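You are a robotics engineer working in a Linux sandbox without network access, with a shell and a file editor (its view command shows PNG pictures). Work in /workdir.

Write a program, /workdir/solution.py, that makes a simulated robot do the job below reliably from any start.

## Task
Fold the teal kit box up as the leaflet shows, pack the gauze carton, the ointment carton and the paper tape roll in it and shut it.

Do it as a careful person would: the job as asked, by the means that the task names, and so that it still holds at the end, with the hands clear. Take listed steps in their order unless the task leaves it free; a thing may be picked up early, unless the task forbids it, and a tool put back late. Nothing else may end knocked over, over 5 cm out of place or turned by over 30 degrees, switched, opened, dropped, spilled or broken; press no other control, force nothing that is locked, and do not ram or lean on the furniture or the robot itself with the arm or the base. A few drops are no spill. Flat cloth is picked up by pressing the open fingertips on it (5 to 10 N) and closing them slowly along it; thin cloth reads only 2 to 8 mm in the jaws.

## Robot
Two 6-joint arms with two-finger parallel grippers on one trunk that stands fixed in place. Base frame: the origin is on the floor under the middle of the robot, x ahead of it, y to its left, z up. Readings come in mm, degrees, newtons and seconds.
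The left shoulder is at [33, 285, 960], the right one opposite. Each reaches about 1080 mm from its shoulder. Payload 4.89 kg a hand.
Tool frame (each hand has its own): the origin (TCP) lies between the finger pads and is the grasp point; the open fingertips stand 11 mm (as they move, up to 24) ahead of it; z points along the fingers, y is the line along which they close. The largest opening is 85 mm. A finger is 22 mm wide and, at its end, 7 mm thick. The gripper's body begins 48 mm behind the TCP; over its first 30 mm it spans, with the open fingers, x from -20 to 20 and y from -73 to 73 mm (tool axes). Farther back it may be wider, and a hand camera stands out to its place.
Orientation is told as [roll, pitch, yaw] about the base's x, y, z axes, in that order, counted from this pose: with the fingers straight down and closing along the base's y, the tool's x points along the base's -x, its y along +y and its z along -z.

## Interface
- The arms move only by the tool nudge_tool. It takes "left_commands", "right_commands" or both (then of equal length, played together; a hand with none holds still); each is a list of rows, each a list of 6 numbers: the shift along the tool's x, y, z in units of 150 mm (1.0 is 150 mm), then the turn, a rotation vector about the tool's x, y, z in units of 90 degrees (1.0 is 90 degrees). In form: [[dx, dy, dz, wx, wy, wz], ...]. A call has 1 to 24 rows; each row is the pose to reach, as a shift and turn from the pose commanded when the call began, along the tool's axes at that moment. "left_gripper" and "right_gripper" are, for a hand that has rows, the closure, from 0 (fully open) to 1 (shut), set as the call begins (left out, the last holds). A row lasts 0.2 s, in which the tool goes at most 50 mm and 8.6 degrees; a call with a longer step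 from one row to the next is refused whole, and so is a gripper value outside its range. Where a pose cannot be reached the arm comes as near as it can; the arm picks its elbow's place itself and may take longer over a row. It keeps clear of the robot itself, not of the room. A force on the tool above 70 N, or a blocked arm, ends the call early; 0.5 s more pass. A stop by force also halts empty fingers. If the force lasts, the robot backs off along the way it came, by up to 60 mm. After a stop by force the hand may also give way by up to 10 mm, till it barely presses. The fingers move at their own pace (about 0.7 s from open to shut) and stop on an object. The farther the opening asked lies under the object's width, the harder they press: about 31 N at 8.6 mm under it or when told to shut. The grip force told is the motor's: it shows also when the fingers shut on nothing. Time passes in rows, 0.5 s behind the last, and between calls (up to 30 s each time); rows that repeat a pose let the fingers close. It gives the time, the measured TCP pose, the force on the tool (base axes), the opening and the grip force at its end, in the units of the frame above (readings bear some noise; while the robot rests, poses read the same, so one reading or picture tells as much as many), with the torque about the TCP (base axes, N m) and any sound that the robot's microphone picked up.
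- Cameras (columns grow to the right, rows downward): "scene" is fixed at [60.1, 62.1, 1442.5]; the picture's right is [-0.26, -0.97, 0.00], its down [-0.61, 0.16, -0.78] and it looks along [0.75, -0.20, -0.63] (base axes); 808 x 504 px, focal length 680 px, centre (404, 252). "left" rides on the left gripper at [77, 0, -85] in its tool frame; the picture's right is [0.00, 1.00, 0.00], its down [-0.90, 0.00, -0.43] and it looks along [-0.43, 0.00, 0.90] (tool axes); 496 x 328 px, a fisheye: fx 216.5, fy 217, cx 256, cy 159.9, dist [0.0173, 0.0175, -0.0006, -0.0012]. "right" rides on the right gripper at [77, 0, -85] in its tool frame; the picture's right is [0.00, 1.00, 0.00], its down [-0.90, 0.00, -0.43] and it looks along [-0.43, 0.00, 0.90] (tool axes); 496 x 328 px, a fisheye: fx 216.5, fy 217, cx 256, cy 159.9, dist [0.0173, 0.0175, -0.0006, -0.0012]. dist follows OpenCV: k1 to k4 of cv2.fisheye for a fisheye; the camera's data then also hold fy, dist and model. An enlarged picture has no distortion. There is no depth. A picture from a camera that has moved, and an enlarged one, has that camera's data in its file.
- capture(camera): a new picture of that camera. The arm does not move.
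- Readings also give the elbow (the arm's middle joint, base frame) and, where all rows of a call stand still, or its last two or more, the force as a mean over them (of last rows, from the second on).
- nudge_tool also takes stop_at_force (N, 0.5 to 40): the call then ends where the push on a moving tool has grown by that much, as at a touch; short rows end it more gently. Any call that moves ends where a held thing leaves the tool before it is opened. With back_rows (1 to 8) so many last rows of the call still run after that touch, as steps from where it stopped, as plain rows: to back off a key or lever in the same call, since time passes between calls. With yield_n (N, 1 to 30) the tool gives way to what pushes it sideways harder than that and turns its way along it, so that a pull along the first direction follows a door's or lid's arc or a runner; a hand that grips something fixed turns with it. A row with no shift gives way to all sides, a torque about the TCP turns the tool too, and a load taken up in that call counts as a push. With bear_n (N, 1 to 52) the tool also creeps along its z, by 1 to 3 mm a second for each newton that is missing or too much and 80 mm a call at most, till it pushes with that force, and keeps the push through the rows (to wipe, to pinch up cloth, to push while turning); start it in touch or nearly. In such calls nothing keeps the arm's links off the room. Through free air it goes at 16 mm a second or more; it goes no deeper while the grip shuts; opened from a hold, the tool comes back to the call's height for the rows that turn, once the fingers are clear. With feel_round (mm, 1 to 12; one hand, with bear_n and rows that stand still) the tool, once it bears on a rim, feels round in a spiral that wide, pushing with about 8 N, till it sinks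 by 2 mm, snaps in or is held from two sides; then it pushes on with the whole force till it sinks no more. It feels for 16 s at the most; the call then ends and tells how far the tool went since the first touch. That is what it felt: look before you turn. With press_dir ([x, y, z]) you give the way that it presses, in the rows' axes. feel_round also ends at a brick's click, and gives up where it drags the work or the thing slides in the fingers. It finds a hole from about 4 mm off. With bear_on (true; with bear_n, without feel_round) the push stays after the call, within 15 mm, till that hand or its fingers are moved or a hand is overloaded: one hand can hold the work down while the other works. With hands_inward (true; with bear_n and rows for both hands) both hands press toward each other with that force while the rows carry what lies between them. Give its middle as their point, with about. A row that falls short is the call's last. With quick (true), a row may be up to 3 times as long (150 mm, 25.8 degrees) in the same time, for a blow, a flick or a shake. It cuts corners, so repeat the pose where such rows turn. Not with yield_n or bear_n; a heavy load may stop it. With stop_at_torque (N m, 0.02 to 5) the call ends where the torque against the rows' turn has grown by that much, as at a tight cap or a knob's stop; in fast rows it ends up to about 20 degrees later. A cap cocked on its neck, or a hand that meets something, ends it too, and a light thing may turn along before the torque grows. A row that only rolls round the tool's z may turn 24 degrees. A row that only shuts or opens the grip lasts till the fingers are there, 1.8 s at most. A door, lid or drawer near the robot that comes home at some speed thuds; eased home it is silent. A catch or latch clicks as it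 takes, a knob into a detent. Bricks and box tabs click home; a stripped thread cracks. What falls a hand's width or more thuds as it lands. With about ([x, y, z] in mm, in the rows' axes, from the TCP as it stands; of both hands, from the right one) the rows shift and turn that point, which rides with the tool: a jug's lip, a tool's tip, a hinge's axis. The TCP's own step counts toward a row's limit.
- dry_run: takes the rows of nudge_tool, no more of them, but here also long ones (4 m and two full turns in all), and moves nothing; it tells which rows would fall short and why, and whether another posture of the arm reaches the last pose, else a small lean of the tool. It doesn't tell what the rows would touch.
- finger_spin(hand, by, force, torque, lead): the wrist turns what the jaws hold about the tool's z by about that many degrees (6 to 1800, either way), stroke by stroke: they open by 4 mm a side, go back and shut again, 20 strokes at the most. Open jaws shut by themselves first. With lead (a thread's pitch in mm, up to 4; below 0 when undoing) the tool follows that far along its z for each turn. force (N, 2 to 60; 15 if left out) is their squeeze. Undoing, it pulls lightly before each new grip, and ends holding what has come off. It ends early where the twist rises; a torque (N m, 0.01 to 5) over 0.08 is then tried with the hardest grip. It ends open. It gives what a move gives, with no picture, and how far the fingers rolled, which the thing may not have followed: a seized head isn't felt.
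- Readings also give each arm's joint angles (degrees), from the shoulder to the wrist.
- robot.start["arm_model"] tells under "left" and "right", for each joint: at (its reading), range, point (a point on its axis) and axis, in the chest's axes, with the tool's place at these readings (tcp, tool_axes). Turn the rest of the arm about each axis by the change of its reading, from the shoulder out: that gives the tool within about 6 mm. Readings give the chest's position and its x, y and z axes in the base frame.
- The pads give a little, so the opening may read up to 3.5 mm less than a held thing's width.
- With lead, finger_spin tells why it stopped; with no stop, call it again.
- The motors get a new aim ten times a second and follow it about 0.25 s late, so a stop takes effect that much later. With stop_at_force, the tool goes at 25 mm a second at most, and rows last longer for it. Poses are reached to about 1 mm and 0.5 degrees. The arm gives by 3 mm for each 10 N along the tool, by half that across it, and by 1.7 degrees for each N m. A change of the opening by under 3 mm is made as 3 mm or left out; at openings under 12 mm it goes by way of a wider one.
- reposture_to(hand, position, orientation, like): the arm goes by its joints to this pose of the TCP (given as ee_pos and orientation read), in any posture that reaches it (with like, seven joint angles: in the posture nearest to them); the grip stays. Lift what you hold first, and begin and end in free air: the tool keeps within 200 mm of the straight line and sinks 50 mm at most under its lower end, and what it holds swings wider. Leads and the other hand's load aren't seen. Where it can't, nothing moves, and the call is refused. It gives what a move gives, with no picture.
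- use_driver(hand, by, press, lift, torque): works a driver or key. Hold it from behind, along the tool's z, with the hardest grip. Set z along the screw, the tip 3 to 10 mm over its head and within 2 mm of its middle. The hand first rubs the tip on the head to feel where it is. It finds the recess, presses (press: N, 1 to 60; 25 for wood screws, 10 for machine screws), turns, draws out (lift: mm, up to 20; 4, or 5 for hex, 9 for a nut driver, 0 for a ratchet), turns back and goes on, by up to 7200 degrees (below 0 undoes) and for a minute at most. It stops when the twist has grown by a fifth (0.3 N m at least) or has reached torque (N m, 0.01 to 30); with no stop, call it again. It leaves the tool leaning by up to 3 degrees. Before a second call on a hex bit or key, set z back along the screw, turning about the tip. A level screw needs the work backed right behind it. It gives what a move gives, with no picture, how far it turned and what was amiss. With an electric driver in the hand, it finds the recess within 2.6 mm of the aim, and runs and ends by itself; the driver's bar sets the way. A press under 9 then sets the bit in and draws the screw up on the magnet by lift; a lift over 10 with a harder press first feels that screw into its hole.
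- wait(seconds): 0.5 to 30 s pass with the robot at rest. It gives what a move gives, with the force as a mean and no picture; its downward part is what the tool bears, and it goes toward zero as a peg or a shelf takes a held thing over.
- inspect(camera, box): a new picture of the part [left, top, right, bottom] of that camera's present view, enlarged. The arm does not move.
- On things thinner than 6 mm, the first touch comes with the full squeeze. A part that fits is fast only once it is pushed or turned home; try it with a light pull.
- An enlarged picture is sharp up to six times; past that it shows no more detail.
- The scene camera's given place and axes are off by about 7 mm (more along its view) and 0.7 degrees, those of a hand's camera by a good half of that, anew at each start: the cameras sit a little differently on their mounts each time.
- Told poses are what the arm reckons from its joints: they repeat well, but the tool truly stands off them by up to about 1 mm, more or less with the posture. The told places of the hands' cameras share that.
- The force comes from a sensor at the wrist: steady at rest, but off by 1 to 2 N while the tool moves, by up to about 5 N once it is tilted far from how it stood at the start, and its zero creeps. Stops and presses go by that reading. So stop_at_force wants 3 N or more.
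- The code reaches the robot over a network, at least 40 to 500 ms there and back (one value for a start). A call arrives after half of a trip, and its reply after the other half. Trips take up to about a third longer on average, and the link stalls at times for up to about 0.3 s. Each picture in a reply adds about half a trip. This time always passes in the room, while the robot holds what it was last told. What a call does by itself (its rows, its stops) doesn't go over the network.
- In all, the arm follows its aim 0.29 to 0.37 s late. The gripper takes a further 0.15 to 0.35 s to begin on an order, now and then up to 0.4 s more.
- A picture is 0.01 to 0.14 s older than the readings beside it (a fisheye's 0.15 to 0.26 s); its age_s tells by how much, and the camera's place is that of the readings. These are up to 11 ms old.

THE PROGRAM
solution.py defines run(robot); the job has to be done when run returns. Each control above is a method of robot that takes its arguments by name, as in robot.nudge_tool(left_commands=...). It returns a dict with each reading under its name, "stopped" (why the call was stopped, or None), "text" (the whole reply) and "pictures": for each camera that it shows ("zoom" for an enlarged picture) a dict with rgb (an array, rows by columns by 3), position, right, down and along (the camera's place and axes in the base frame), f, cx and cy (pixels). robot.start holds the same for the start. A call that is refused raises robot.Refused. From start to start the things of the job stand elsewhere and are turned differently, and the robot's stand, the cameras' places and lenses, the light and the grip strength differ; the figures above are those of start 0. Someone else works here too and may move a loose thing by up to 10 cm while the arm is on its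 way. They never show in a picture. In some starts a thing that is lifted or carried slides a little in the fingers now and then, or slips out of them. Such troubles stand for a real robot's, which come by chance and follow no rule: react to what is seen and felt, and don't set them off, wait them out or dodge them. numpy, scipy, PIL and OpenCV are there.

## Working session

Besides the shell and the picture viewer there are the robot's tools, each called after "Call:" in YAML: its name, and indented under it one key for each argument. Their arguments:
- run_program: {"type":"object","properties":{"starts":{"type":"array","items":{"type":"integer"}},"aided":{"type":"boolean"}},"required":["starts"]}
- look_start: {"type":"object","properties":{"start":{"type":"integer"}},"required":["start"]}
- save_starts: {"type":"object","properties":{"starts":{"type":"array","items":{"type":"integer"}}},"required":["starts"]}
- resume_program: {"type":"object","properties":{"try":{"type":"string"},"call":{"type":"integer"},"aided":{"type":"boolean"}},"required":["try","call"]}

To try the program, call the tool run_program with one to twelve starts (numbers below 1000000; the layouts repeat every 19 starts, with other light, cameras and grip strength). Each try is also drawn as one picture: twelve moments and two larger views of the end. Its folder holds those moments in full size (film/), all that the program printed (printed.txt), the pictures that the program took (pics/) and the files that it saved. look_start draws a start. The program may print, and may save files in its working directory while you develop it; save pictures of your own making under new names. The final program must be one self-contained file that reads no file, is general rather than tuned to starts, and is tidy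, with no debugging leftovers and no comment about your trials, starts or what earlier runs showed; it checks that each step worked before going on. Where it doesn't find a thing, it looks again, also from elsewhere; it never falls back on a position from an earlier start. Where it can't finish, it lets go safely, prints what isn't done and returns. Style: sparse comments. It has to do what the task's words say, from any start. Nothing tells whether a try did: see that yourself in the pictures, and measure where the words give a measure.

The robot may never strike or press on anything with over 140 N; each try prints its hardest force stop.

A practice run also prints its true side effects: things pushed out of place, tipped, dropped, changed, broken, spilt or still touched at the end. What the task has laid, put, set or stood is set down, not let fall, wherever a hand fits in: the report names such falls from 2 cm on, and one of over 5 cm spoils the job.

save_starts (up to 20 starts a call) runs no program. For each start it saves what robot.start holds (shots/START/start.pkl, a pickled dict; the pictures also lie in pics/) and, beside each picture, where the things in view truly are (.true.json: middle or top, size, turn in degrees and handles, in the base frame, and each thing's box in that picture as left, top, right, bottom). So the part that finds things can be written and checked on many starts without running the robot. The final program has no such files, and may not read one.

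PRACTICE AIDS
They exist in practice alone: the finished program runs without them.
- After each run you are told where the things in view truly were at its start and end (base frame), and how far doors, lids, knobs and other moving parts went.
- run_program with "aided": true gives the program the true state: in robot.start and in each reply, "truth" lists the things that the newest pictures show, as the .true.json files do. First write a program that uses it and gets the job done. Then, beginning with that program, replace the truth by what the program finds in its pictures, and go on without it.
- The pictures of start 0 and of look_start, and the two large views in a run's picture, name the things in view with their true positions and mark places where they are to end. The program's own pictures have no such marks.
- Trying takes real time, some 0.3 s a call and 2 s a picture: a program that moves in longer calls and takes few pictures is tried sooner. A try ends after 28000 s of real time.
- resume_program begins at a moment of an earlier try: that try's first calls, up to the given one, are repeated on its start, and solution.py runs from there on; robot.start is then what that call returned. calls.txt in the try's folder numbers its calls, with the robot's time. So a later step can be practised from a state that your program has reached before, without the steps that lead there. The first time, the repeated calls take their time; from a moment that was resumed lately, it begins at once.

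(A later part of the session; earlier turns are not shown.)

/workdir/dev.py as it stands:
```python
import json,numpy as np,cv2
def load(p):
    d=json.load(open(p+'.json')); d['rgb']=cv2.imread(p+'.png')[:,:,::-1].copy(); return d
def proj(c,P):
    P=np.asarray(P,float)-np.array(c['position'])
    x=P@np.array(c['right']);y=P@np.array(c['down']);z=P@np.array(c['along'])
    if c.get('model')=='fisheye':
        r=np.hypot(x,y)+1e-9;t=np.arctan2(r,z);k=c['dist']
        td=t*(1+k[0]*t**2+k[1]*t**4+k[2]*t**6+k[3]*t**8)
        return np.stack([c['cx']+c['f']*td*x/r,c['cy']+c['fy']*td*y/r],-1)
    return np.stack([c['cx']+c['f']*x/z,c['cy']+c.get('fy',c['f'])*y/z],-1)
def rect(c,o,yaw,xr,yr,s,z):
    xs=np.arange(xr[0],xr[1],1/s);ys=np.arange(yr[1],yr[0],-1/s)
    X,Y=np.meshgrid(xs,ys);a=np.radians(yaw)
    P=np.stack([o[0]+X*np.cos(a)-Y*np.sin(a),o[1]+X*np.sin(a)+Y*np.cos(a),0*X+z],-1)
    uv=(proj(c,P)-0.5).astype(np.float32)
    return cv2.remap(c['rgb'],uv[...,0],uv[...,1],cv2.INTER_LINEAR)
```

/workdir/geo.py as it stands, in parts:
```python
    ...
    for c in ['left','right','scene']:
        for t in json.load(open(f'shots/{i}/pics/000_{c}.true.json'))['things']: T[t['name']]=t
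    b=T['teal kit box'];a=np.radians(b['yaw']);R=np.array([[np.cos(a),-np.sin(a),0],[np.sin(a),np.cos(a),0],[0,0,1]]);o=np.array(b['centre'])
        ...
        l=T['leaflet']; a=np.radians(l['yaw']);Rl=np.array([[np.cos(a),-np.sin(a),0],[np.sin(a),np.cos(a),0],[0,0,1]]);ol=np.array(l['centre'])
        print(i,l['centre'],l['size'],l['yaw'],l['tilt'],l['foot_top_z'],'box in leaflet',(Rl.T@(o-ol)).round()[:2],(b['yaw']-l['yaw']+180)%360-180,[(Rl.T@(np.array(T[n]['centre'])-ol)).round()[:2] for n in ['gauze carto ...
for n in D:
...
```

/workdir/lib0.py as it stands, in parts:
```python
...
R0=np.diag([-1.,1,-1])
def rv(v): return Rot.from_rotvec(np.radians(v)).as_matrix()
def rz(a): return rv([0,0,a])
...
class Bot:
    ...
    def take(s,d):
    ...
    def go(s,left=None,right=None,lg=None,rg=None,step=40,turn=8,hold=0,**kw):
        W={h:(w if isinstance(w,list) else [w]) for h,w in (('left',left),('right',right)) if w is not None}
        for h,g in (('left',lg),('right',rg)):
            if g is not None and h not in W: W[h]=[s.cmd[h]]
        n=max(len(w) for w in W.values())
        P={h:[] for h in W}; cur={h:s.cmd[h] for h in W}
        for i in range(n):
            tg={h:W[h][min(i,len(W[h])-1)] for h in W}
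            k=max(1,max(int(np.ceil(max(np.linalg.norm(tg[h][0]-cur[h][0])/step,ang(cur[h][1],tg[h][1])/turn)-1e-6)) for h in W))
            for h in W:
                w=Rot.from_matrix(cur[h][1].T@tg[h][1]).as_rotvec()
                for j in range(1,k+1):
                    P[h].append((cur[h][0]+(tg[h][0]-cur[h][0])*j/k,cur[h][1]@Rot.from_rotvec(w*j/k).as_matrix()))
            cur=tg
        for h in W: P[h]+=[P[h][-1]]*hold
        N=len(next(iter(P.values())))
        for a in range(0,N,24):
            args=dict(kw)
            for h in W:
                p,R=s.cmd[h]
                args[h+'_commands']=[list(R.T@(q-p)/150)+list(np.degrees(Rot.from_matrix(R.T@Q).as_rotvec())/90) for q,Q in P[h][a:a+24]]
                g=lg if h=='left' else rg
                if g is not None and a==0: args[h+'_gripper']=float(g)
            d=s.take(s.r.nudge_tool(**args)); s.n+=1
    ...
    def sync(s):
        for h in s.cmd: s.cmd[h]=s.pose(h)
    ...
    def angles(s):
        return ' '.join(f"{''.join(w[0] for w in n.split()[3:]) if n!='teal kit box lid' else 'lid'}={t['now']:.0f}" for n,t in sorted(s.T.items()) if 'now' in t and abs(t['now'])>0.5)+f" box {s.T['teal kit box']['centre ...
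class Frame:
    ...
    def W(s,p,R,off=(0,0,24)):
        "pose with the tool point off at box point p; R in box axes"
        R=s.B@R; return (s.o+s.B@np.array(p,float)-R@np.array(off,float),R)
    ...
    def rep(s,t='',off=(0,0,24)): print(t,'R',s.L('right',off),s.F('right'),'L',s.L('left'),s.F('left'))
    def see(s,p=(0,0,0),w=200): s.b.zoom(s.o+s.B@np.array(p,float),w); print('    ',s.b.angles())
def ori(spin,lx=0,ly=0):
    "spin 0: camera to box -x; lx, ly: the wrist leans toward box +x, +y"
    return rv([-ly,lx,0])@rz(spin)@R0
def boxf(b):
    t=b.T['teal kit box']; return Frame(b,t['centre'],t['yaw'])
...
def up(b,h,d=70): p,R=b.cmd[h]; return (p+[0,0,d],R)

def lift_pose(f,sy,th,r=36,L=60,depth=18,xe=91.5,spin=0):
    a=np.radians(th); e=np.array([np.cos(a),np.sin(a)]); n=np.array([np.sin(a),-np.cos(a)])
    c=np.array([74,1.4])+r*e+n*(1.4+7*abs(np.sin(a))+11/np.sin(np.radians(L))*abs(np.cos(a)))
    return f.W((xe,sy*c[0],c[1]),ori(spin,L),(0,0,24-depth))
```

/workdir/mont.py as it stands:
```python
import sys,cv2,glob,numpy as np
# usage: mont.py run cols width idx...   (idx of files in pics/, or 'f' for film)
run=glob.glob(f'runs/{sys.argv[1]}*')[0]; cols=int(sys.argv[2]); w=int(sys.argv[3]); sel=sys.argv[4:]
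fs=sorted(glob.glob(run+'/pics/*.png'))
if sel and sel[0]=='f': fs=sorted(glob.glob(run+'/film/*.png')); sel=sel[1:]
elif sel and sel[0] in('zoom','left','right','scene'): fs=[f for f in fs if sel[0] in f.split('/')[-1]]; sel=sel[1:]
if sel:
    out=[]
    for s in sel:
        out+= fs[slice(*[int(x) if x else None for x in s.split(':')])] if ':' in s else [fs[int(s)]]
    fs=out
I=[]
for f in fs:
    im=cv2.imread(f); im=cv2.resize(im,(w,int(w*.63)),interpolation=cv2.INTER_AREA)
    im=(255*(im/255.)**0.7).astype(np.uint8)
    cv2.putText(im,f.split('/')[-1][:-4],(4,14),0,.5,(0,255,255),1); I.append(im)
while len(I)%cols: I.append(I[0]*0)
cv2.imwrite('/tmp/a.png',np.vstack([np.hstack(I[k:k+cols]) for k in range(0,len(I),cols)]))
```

View /tmp/a.png

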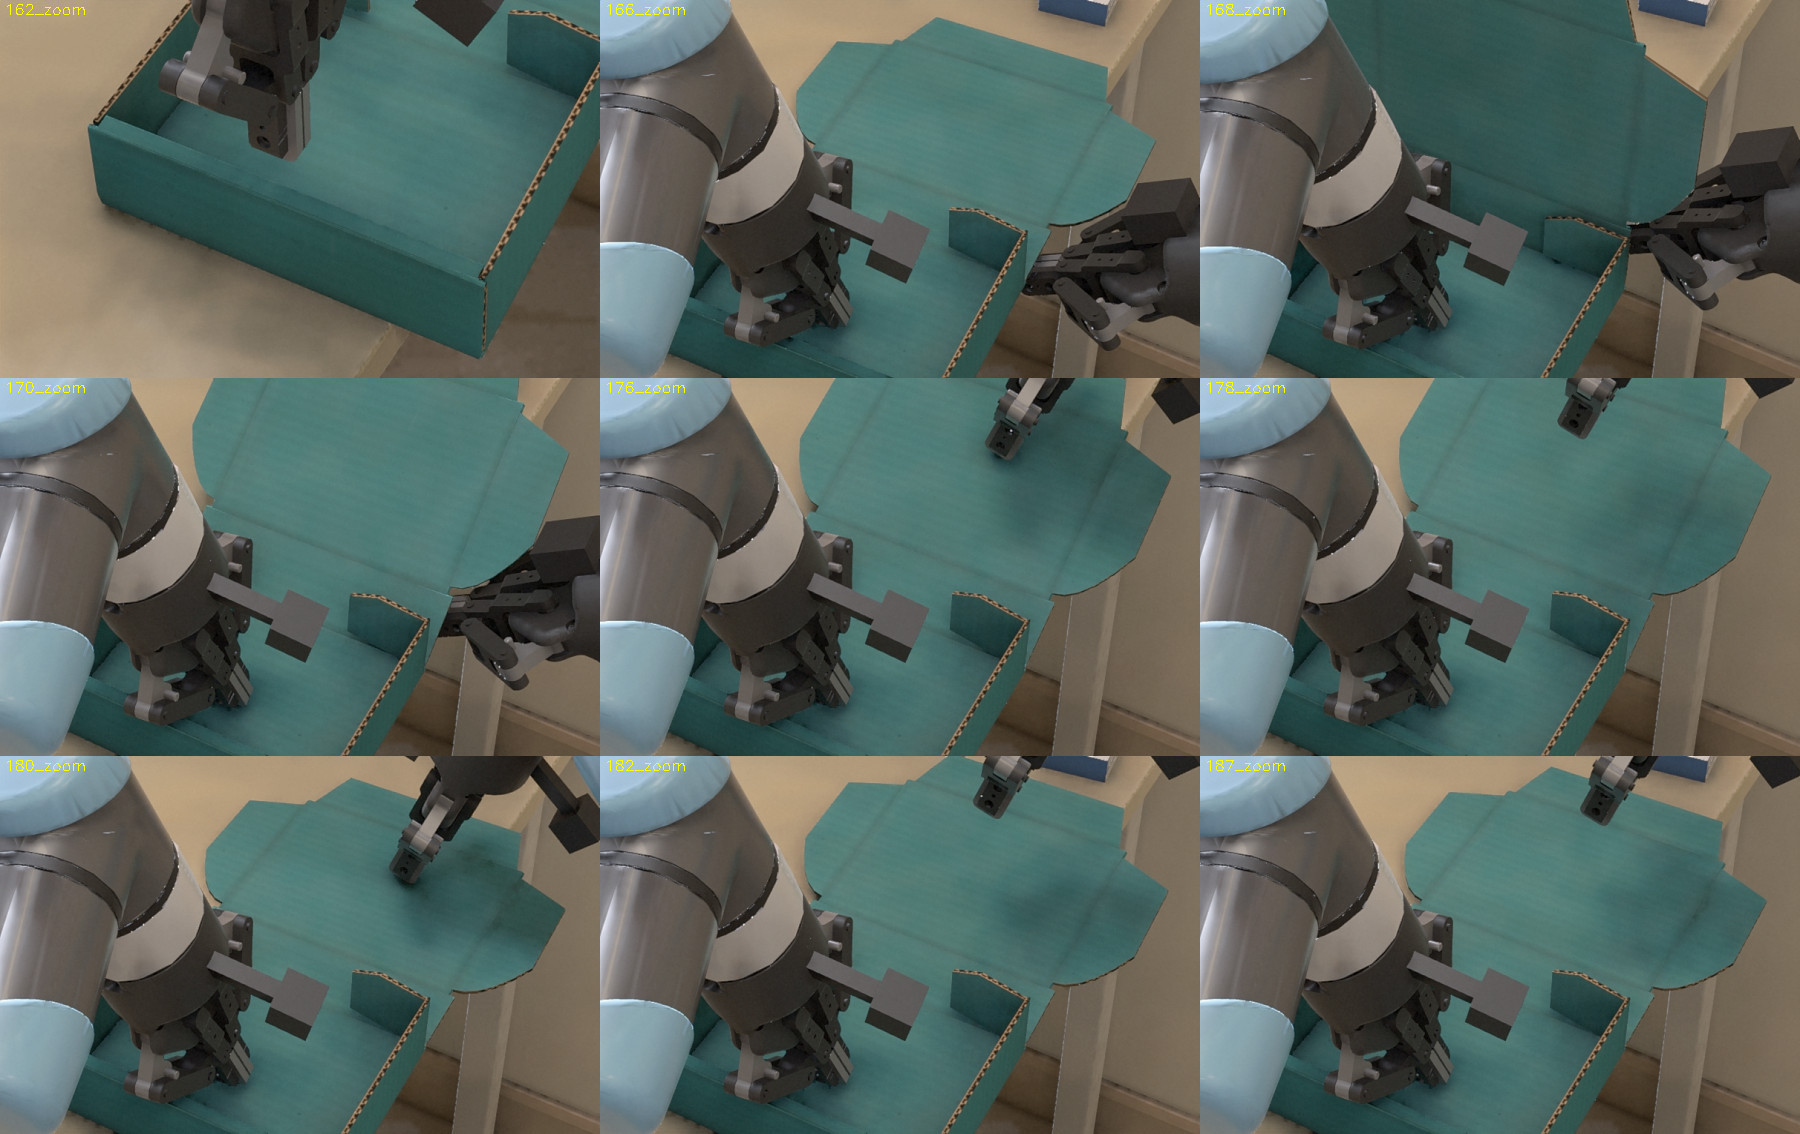

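```bash
cd /workdir
cat > arm.py <<'EOF'
import numpy as np
def ik(h,p,R,chest=np.array([0,0,960.])):
    s=1 if h=='left' else -1
    b=chest+[60,420*s,0]; z=R[:,2]; W=p-242*z; d=W-b
    rho=np.hypot(d[0],d[1]); az=np.arctan2(d[1],d[0])+s*np.arcsin(min(1,134/rho))
    r=np.array([np.cos(az),np.sin(az),0]); m=np.array([-r[1],r[0],0])
    a=np.cross(z,m); sn=np.linalg.norm(a); a/=sn
    W4=W-100*a; u,v=(W4-b)@r,(W4-b)[2]
    return np.hypot(u,v),np.degrees(np.arcsin(min(sn,1)))
EOF
python3 - <<'EOF'
import json,pickle,numpy as np,cv2
from dev import *
I=[]
for i in range(19):
    T={}
    for c in ['left','right','scene']:
        for t in json.load(open(f'shots/{i}/pics/000_{c}.true.json'))['things']: T[t['name']]=t
    d=pickle.load(open(f'shots/{i}/start.pkl','rb'))
    b=T['teal kit box']
    print(i,b['centre'],b['yaw'],[T[n]['centre'][:2] if n in T else None for n in ('gauze carton','ointment carton','paper tape roll','leaflet')],T.get('leaflet',{}).get('yaw'),d['chest position'],np.round(np.degrees(d['chest axes'][0][1]),1))
    c=load(f'shots/{i}/pics/000_scene')
    im=rect(c,(0,0),-90,(-800,800),(0,1500),0.25,740)[:,:,::-1].copy()
    im=(255*(im/255.)**.7).astype(np.uint8)
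    for y in (420,-420): cv2.circle(im,(int((800-y)*.25),int((1500-60)*.25)),int(900*.25),(0,255,255),1)
    cv2.putText(im,str(i),(4,18),0,.7,(0,255,255),2); I.append(im)
I.append(I[0]*0)
cv2.imwrite('/tmp/a.png',np.vstack([np.hstack(I[k:k+5]) for k in range(0,20,5)]))
EOF
```

```text
0 [728.0, -20.0, 741.0] -131.0 [[924.0, -357.0], [1105.0, -297.0], [734.0, 243.0], None] None [-0.4, 0.0, 960.1] -0.0
1 [726.0, -142.0, 741.0] 52.0 [[911.0, -460.0], [1048.0, -430.0], [417.0, 70.0], [952.0, 31.0]] -45.0 [-0.0, -0.2, 960.1] 0.0
2 [619.0, 316.0, 741.0] -83.0 [[994.0, 304.0], [920.0, 549.0], [391.0, 340.0], [640.0, 646.0]] 1.0 [-0.0, 0.0, 959.7] 0.0
3 [751.0, -277.0, 741.0] 50.0 [[888.0, -529.0], [1030.0, -400.0], [512.0, 142.0], [862.0, -47.0]] -42.0 [-0.2, 0.0, 960.0] -0.0
4 [702.0, -166.0, 741.0] -154.0 [[1035.0, -276.0], [946.0, -488.0], [535.0, 17.0], None] None [-0.1, -0.2, 959.9] -0.0
5 [658.0, -114.0, 741.0] -145.0 [[851.0, -414.0], [1011.0, -365.0], [417.0, 71.0], [931.0, -31.0]] -46.0 [-0.0, -0.0, 960.0] 0.0
6 [658.0, 308.0, 741.0] -110.0 [[1040.0, 215.0], [1008.0, 353.0], [430.0, 224.0], [749.0, 594.0]] 1.0 [-0.0, 0.0, 959.9] 0.0
7 [678.0, -135.0, 741.0] -134.0 [[1075.0, -367.0], [970.0, -340.0], [483.0, 8.0], [919.0, -18.0]] -48.0 [0.0, 0.2, 960.0] -0.0
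8 [763.0, -186.0, 741.0] -125.0 [[871.0, -464.0], [1028.0, -454.0], [563.0, 143.0], [951.0, 29.0]] -45.0 [-0.0, -0.2, 959.9] 0.0
9 [627.0, -231.0, 741.0] -130.0 [[1020.0, -331.0], [965.0, -560.0], [572.0, 0.0], [869.0, -36.0]] -45.0 [0.0, 0.0, 960.0] 0.0
10 [741.0, -39.0, 741.0] -121.0 [[941.0, -324.0], [1051.0, -279.0], [619.0, 198.0], None] None [0.1, 0.0, 959.9] -0.0
11 [676.0, -82.0, 741.0] -139.0 [[1066.0, -436.0], [950.0, -342.0], [559.0, 224.0], None] None [0.1, 0.1, 960.0] 0.0
12 [641.0, 253.0, 741.0] -114.0 [[1068.0, 381.0], [1007.0, 240.0], [393.0, 419.0], [690.0, 539.0]] 0.0 [-0.1, 0.0, 960.0] 0.0
13 [720.0, -156.0, 741.0] -162.0 [[932.0, -473.0], [1054.0, -425.0], [671.0, 199.0], None] None [-0.1, 0.1, 959.9] -0.0
14 [616.0, 319.0, 741.0] -107.0 [[959.0, 199.0], [1077.0, 202.0], [368.0, 319.0], [735.0, 595.0]] 1.0 [0.1, -0.0, 960.0] 0.0
15 [741.0, -34.0, 741.0] -150.0 [[1009.0, -351.0], [1107.0, -253.0], [556.0, 148.0], None] None [0.0, -0.1, 960.0] -0.0
16 [644.0, -225.0, 741.0] -161.0 [[892.0, -552.0], [983.0, -436.0], [522.0, 52.0], None] None [0.1, -0.0, 959.9] 0.0
17 [722.0, -195.0, 741.0] -123.0 [[1120.0, -386.0], [955.0, -519.0], [620.0, 247.0], [929.0, 43.0]] -48.0 [0.3, 0.0, 960.0] 0.0
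18 [711.0, 257.0, 741.0] 118.0 [[941.0, 173.0], [986.0, 287.0], [323.0, 236.0], [665.0, 534.0]] -3.0 [0.0, 0.0, 959.8] 0.0
```

View /tmp/a.png

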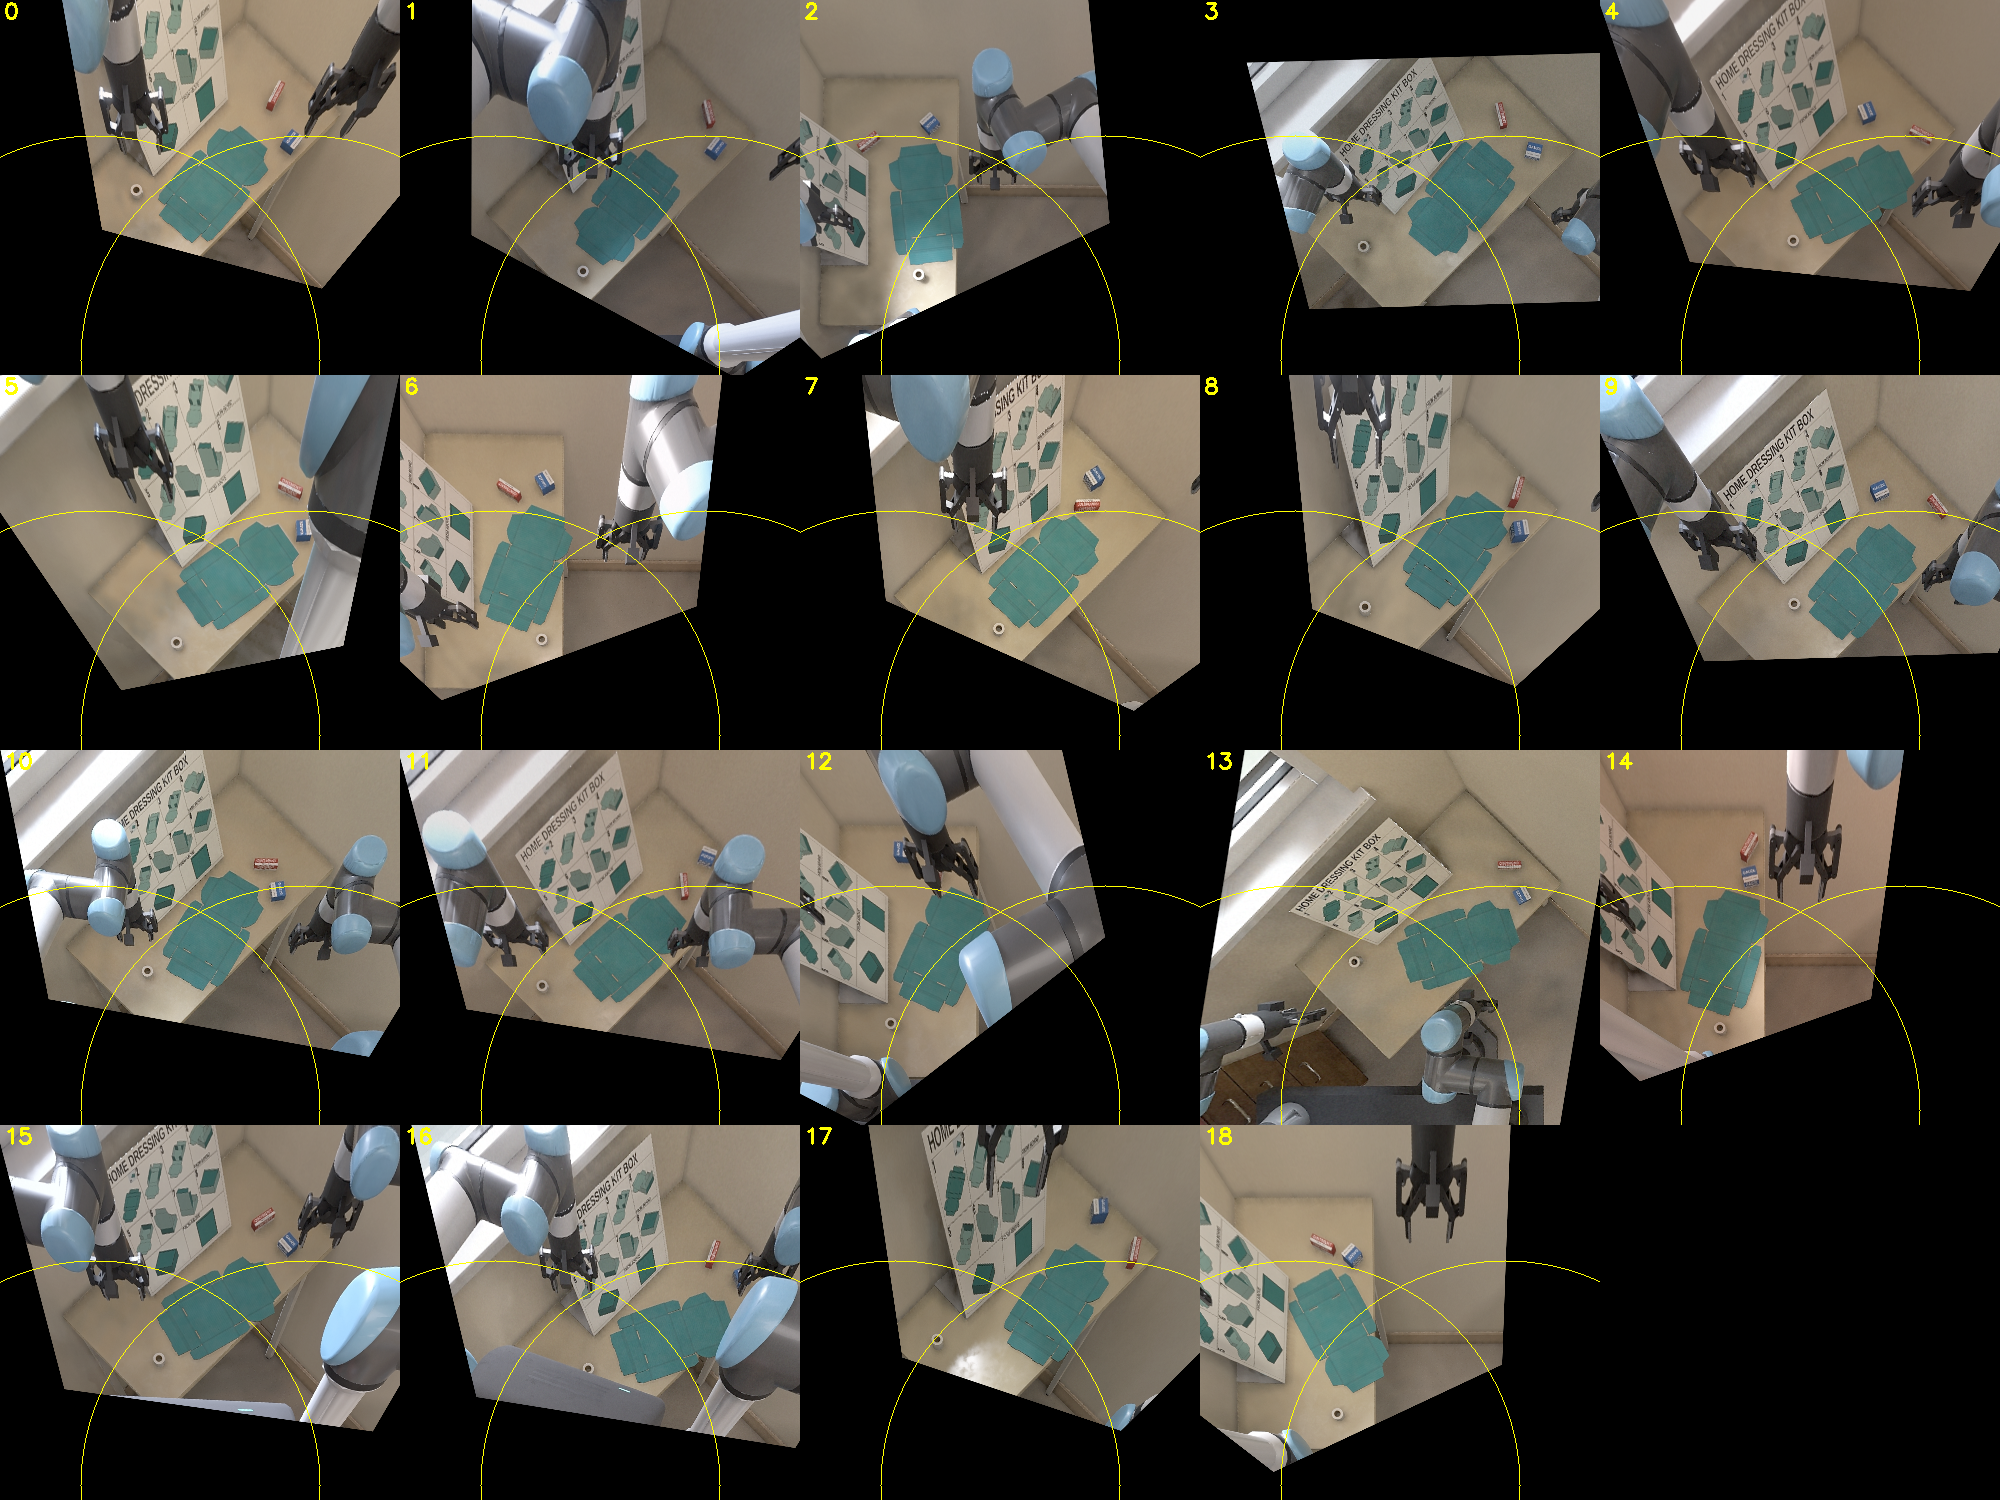

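```bash
cd /workdir; python3 - <<'EOF'
s=open('lib0.py').read()
s+=open('arm.py').read().replace('import numpy as np\n','')
s=s.replace("        for h in W: P[h]+=[P[h][-1]]*hold\n","        for h in W:\n            P[h]+=[P[h][-1]]*hold; k=np.array([ik(h,*q) for q in P[h]])\n            if k[:,0].max()>795 or k[:,1].min()<15: print('  reach',h,k[:,0].max().round(),k[:,1].min().round())\n")
s+='''
def flap_pose(f,o,out,th,L,lean,side=0,s=14,spin=0):
    "finger under a flap hinged at o that lies along out; wrist leans outward by lean and along the hinge by side"
    out=np.array([*out,0.]); up_=np.array([0,0,1.]); ax=np.cross(up_,out)
    a=np.radians(th); ph=np.radians(90-lean)
    e=np.array([np.cos(a),np.sin(a)]); n=np.array([np.sin(a),-np.cos(a)])
    p=(L*e-s*np.array([np.cos(ph),np.sin(ph)]) if a<ph else (L-s)*e)+1.4*n
    R=rv(ax*lean)@rv(-out*side)@rz(np.degrees(np.arctan2(out[1],out[0]))+180+spin)@R0
    ox=-11 if spin==0 else 11
    if th>90+lean+30: ox=ox*max(-1,1-(th-120-lean)/10)
    return f.W(np.array([*o,1.4])+out*p[0]+up_*p[1],R,(ox,0,24))
'''
open('lib0.py','w').write(s)
EOF
cat > exp/e8.py <<'EOF'
def run(robot):
    b=Bot(robot); f=Frame(b,(654,-87),-134)
    def S(t,p=(0,180,30),w=170): f.rep(t); f.see(p,w)
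    b.go(left=up(b,'left',90),right=up(b,'right',50),hold=2); b.sync()
    RV=ori(180)
    b.go(left=f.W((0,-70.5,80),RV),lg=1-35/85)
    b.go(left=f.W((0,-70.5,15),RV)); b.go(lg=1,hold=4)
    f=Frame(b,(f.o+f.B@[0,-130,0])[:2],-134)
    b.go(left=f.W((0,-70.5,15),RV),step=15); S('moved')
    P=lambda t,**k: lift_pose(f,1,t,spin=180,**k)
    b.go(right=f.W((190,110,90),ori(180,50))); b.go(right=P(-12,depth=-50)); b.go(right=P(-12))
    b.go(right=[P(t) for t in range(-5,86,6)]); S('85')
    b.go(right=[P(t) for t in range(70,9,-10)]); b.go(right=P(10,depth=-70)); S('rest')
    b.go(lg=1-35/85,hold=3); b.go(left=up(b,'left',90)); b.go(lg=1)
    f=boxf(b)
    def Q(th,x,R,r=130,off=0):
        a=np.radians(th); return f.W((x,74+r*np.cos(a)-(1.4+off)*np.sin(a),1.4+r*np.sin(a)+(1.4+off)*np.cos(a)),R)
    RH=ori(180,25,-10)
    ln=lambda t: float(np.interp(t,[90,170],[30,10]))
    A=lambda t: flap_pose(f,(-87.2,200),(-1,0),t,40,ln(t),20,s=12)
    p=A(45)
    b.go(right=f.W((190,130,170),ori(180,30)),left=(p[0]+f.B@[-70,0,110],p[1]))
    b.go(right=Q(50,30,RH,off=15),left=(p[0]+f.B@[-50,0,0],p[1]))
    b.go(left=p); S('under')
    b.go(right=[Q(t,30,RH,off=3) for t in range(40,19,-5)]); S('20')
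    b.go(right=[Q(t,30,RH,off=3) for t in range(15,-1,-5)]+[Q(0,30,RH,off=-1)],hold=2); S('0')
    b.go(left=[A(t) for t in range(50,171,8)],hold=1); S('170')
    b.take(robot.wait(seconds=10)); S('held')
    b.go(left=[A(t) for t in range(160,69,-10)]); S('back')
EOF
cat lib0.py exp/e8.py > solution.py
```

```text
(no output)
```

Call:
resume_program:
  try: "022_start0"
  call: 156
  aided: true

```text
start 0: the program ran to its end; ended at 453 s after 32 calls; force stops 0; side effects: w kit lid is still touched; picture: runs/023_start0/film.png
truly, at the start (base frame, mm): teal kit box middle [728.0, -20.0, 741.0], turned -131.0 degrees; gauze carton middle [924.0, -357.0, 751.0], turned -38.0 degrees; teal kit box inside top [730.0, -21.0, 743.0], turned -131.0 degrees; ointment carton middle [1105.0, -297.0, 750.0], turned 153.0 degrees; paper tape roll middle [734.0, 243.0, 749.0], turned -72.0 degrees; teal kit box inner wall middle [613.0, 79.0, 741.0], turned to 0.0 degrees (shut 90.0, open 0.0); teal kit box left front ear middle [728.0, 132.0, 741.0], turned to -0.0 degrees (shut 90.0, open 0.0); teal kit box wall top middle [633.0, 62.0, 741.0], turned to -0.0 degrees (shut 90.0, open 0.0); teal kit box front wall middle [654.0, 44.0, 741.0], turned to -0.0 degrees (shut 90.0, open 0.0); teal kit box right back ear middle [727.0, -172.0, 741.0], turned to 0.0 degrees (shut 90.0, open 0.0); teal kit box right lid wing middle [807.0, -227.0, 741.0], turned to 0.0 degrees (shut 90.0, open 0.0); teal kit box left side middle [804.0, 67.0, 741.0], turned to 0.0 degrees (shut 90.0, open 0.0); teal kit box right side middle [653.0, -108.0, 741.0], turned to 0.0 degrees (shut 90.0, open 0.0); teal kit box right front ear middle [577.0, -43.0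, 741.0], turned to -0.0 degrees (shut 90.0, open 0.0); teal kit box back wall middle [803.0, -84.0, 741.0], turned to -0.0 degrees (shut 90.0, open 0.0); teal kit box lid middle [873.0, -145.0, 741.0], turned to 0.0 degrees (shut 90.0, open 0.0)
truly, at the end (base frame, mm): teal kit box middle [554.0, 0.0, 750.0], turned -137.0 degrees; gauze carton middle [924.0, -357.0, 751.0], turned -38.0 degrees; teal kit box inside top [555.0, -1.0, 752.0], turned -137.0 degrees; ointment carton middle [1105.0, -297.0, 750.0], turned 153.0 degrees; paper tape roll middle [734.0, 243.0, 749.0], turned -72.0 degrees; teal kit box lid middle [684.0, -139.0, 741.0], turned to 0.0 degrees (shut 90.0, open 0.0); teal kit box left lid wing middle [763.0, -69.0, 742.0], turned to 0.8 degrees (shut 90.0, open 0.0); teal kit box lid flap middle [745.0, -204.0, 742.0], turned to 0.8 degrees (shut 90.0, open 0.0); teal kit box right lid wing middle [610.0, -213.0, 741.0], turned to 0.0 degrees (shut 90.0, open 0.0); teal kit box back wall middle [621.0, -71.0, 741.0], turned to 6.9 degrees (shut 90.0, open 0.0); teal kit box right back ear middle [559.0, -101.0, 766.0], turned to 80.1 degrees (shut 90.0, open 0.0); teal kit box left back ear middle [654.0, -12.0, 766.0], turned to 80.8 degrees (shut 90.0, open 0.0); teal kit box left side middle [623.0, 61.0, 774.0], turned to 89.1 degrees (shut 90.0, open 0.0); teal kit box right side middle [489.0, -65.0, 774.0], turned to 89.1 degrees (shut 90.0, open 0.0); teal kit box inner wall middle [510.0, 47.0, 783.0], turned to 91.9 degrees (shut 90.0, open 0.0); teal kit box wall top middle [510.0, 47.0, 807.0], turned to 87.2 degrees (shut 90.0, open 0.0)
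truly, parts that move: teal kit box inner wall turns from 90 (shut) to 0 (open) degrees: 0 at the start, 0 to 101.3 on the way, 91.9 at the end; teal kit box left front ear turns from 90 (shut) to 0 (open) degrees: -0 at the start, -0 to -0 on the way, -0 at the end; teal kit box wall top turns from 90 (shut) to 0 (open) degrees: -0 at the start, -0 to 91.9 on the way, 87.2 at the end; teal kit box front wall turns from 90 (shut) to 0 (open) degrees: -0 at the start, -0 to 90.6 on the way, 89.4 at the end; teal kit box right back ear turns from 90 (shut) to 0 (open) degrees: 0 at the start, 0 to 89.3 on the way, 80.1 at the end; teal kit box right lid wing turns from 90 (shut) to 0 (open) degrees: 0 at the start, 0 to 0 on the way, 0 at the end; teal kit box left side turns from 90 (shut) to 0 (open) degrees: 0 at the start, 0 to 89.4 on the way, 89.1 at the end; teal kit box right side turns from 90 (shut) to 0 (open) degrees: 0 at the start, 0 to 91.2 on the way, 89.1 at the end
  off left 9.0 1.4 []
moved R [ 13.3 321.9 127.4] [ 1.2 -0.2  0.2] L [ -0.  -70.6  15. ] [0.4 0.3 0.5]
     bw=4 fw=90 iw=92 lbe=81 ls=89 lid=-1 lf=1 rbe=80 rs=89 wt=88 box [561.0, 3.0, 742.0] -134.0 t0
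85 R [78.2 92.  26.4] [12.5 17.2 -6.2] L [ -2.3 -74.1  17.9] [ -7.6 -18.3   9.5]
     bw=25 fw=91 iw=92 lbe=82 ls=89 lid=-1 lf=1 rbe=81 rs=89 wt=88 box [560.0, 3.0, 760.0] -136.0 t11
rest R [151.8 110.8  28. ] [ 4.3 -0.7  0.2] L [ -0.8 -70.1  16.7] [0.4 0.3 4.2]
     bw=13 fw=90 iw=92 lbe=81 ls=89 lid=-1 lf=1 rbe=80 rs=89 wt=88 box [560.0, 2.0, 745.0] -134.0 t2
under R [ 29.7 144.3 111.3] [ 2.3 -0.2  0.3] L [-120.1  200.2   13.6] [-0.3 -0.4 -1.3]
     bw=10 fw=89 iw=92 lbe=81 ls=89 lid=-1 lf=1 rbe=80 rs=89 wt=87 box [555.0, 2.0, 741.0] -137.0 t0
20 R [ 30.1 194.5  50.2] [ 2.  -0.1  0.7] L [-120.1  200.2   13.6] [-0.4  0.  -1.6]
     bw=10 fw=89 iw=92 lbe=81 ls=89 lid=-1 lf=1 rbe=80 rs=89 wt=87 box [555.0, 2.0, 741.0] -137.0 t0
0 R [ 29.8 203.    7.9] [ 4.  -2.  14.1] L [-119.9  200.    13.9] [-0.6 -0.1 -1.9]
     bw=7 fw=89 iw=92 lbe=81 llw=1 ls=89 lf=1 rbe=80 rs=89 wt=87 box [554.0, 0.0, 750.0] -137.0 t7
170 R [ 29.8 203.1   7.9] [ 4.2 -1.8 14.4] L [-49.1 199.9   9.4] [-0.2 -0.8 -0.5]
     bw=7 fw=89 iw=92 lbe=81 llw=1 ls=89 lf=1 rbe=80 rs=89 wt=87 box [554.0, 0.0, 750.0] -137.0 t7
held R [ 29.8 203.1   7.9] [ 3.7 -1.8 13.9] L [-49.  199.9   9.4] [-0.2 -0.8 -0.3]
     bw=7 fw=89 iw=92 lbe=81 llw=1 ls=89 lf=1 rbe=80 rs=89 wt=87 box [554.0, 0.0, 750.0] -137.0 t7
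back R [ 29.7 203.1   7.9] [ 3.9 -1.6 14.2] L [-107.9  200.    21.4] [ 0.1 -0.4 -1.1]
     bw=7 fw=89 iw=92 lbe=81 llw=1 ls=89 lf=1 rbe=80 rs=89 wt=87 box [554.0, 0.0, 750.0] -137.0 t7
```

```bash
cd /workdir; tail -1 runs/023_start0/calls.txt; python3 mont.py 023 3 500 zoom -9:
```

```text
188 452.7 s inspect
```

View /tmp/a.png

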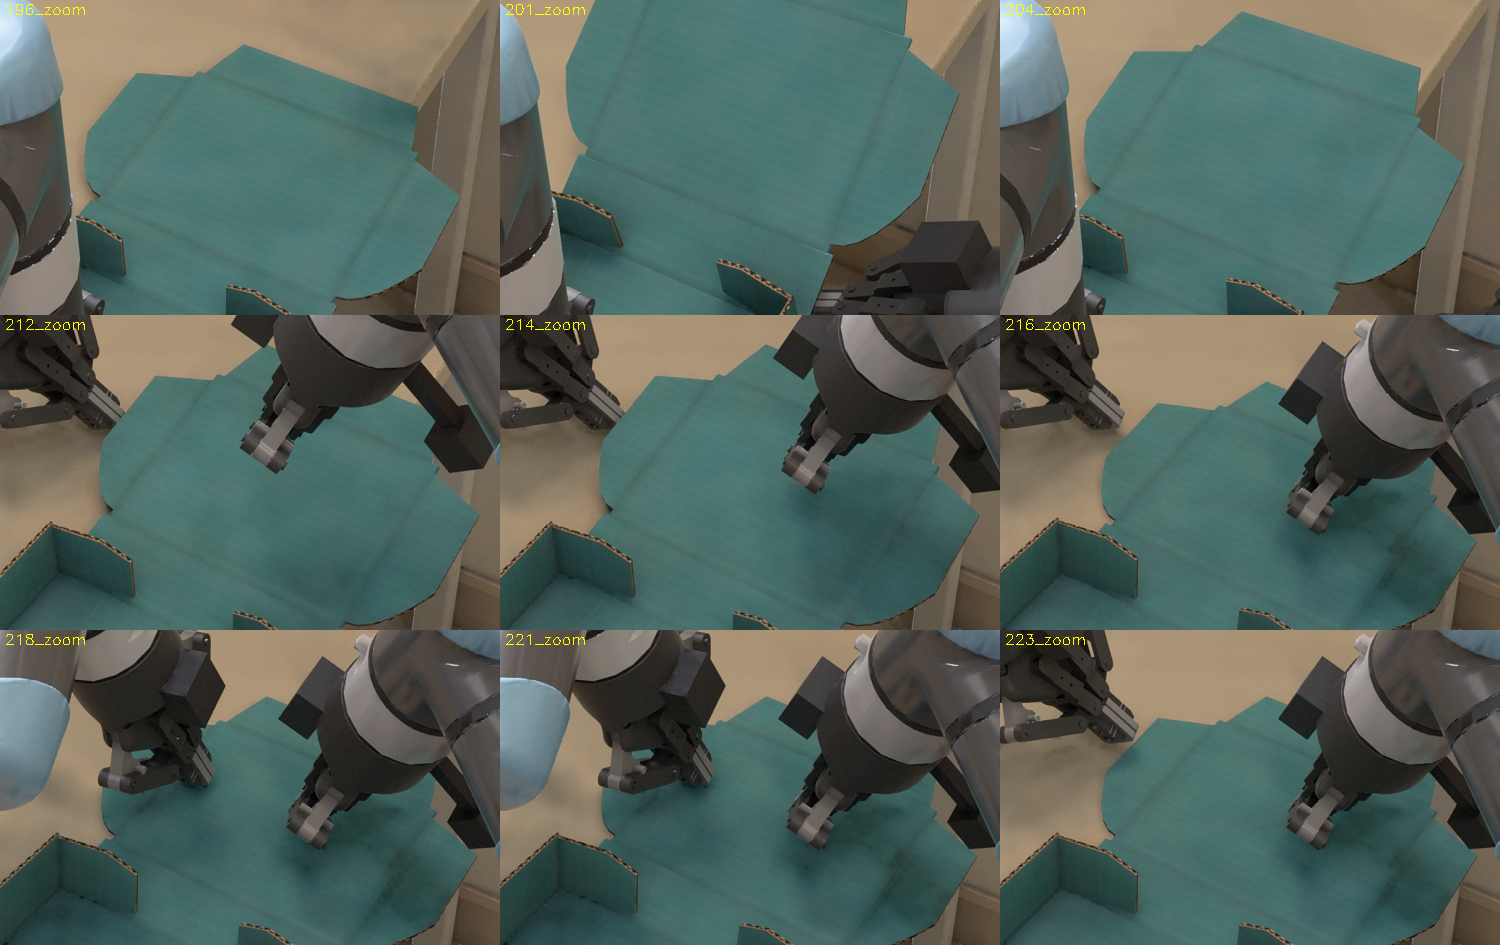

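```bash
cd /workdir; python3 - <<'EOF'
s=open('lib0.py').read()
s=s.replace("def lift_pose(f,sy,th,r=36,L=60,depth=18,xe=91.5,spin=0):","def lift_pose(f,sy,th,r=36,L=60,depth=18,xe=91.5,spin=0,hy=74):").replace("c=np.array([74,1.4])+r*e","c=np.array([hy,1.4])+r*e")
open('lib0.py','w').write(s)
EOF
cat > exp/e8.py <<'EOF'
def run(robot):
    b=Bot(robot); f=Frame(b,(554,0),-137)
    def S(t,p=(0,180,30),w=170): f.rep(t); f.see(p,w)
    b.go(left=up(b,'left',90),right=up(b,'right',100),hold=2); b.sync()
    RV=ori(180)
    b.go(left=f.W((0,-70.5,80),RV),lg=1-35/85)
    b.go(left=f.W((0,-70.5,15),RV)); b.go(lg=1,hold=4)
    f=Frame(b,(552,-6),-134.4)
    b.go(left=f.W((0,-70.5,15),RV),step=15)
    b.go(lg=1-35/85,hold=3); b.go(left=up(b,'left',70)); b.go(lg=1); S('moved'); f=boxf(b)
    RL=ori(90,-10,-15)
    P=lambda t,**k: lift_pose(f,1,t,spin=180,**k)
    b.go(left=f.W((0,10,80),RL),right=f.W((190,110,90),ori(180,50))); b.go(left=f.W((0,10,15),RL),right=P(-12,depth=-50)); b.go(left=f.W((0,10,-2),RL),right=P(-12))
    b.go(right=[P(t) for t in range(-5,92,6)]); S('91'); b.take(robot.wait(seconds=3))
    b.go(right=[P(t) for t in range(70,19,-10)]); b.go(right=P(20,depth=-70))
    b.go(left=up(b,'left',30)); b.go(left=up(b,'left',120)); S('rest')
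    f=boxf(b)
    def Q(th,x,R,r=130,off=0):
        a=np.radians(th); return f.W((x,74+r*np.cos(a)-(1.4+off)*np.sin(a),1.4+r*np.sin(a)+(1.4+off)*np.cos(a)),R)
    RH=ori(180,25,-10)
    ln=lambda t: float(np.interp(t,[80,170],[40,10]))
    A=lambda t: flap_pose(f,(-87.2,200),(-1,0),t,40,ln(t),20,s=12)
    p=A(42)
    b.go(right=f.W((190,130,170),ori(180,30)),left=(p[0]+f.B@[-70,-60,130],p[1]))
    b.go(right=Q(50,15,RH,off=15),left=(p[0]+f.B@[-50,0,0],p[1]))
    b.go(left=p); S('under')
    b.go(right=[Q(t,15,RH,off=3) for t in range(40,19,-5)]); S('20')
    b.go(right=[Q(t,15,RH,off=3) for t in range(15,-1,-5)]+[Q(0,15,RH,off=-1)],hold=2); S('0')
    b.go(left=[A(t) for t in range(50,171,8)],hold=1); S('170')
    b.take(robot.wait(seconds=10))
    b.go(left=[A(t) for t in range(160,69,-10)]); S('back')
    b.go(left=up(b,'left',70),right=up(b,'right',40)); S('free'); f=boxf(b)
    RH=ori(0,-15,-20)
    ln=lambda t: float(np.interp(t,[80,170],[45,15]))
    A=lambda t: flap_pose(f,(87.2,200),(1,0),t,40,ln(t),0,s=12)
    p=A(-12)
    b.go(right=(p[0]+f.B@[40,0,90],p[1]),left=f.W((-15,190,80),RH))
    b.go(right=(p[0]+f.B@[40,0,0],p[1]),left=f.W((-15,190,15),RH))
    b.go(right=p,left=f.W((-15,190,-1),RH))
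    b.go(right=[A(t) for t in range(-6,171,8)],hold=1); S('170')
    b.take(robot.wait(seconds=10))
    b.go(right=[A(t) for t in range(160,69,-10)]); S('back')
    P=lambda t,**k: lift_pose(f,1,t,r=27,xe=75,hy=260,spin=180,**k)
    b.go(right=f.W((170,290,60),ori(180,50))); b.go(right=P(-15,depth=-40)); b.go(right=P(-15,depth=14))
    b.go(right=[P(t,depth=14) for t in range(-5,106,10)]); S('flap up')
    b.go(right=P(50,depth=14)); b.go(right=P(50,depth=-40)); b.go(right=up(b,'right',60))
    ln=lambda t: float(np.interp(t,[80,170],[20,10]))
    A=lambda t: flap_pose(f,(35,260),(0,1),t,40,ln(t),-20,s=12,spin=180)
    p=A(45); b.go(right=(p[0]+f.B@[0,25,60],p[1])); b.go(right=(p[0]+f.B@[0,25,0],p[1]))
    b.go(right=[A(t) for t in range(45,176,8)],hold=1); S('175')
    b.take(robot.wait(seconds=10))
    b.go(right=[A(t) for t in range(160,69,-10)]); S('back')
EOF
cat lib0.py exp/e8.py > solution.py
```

```text
(no output)
```

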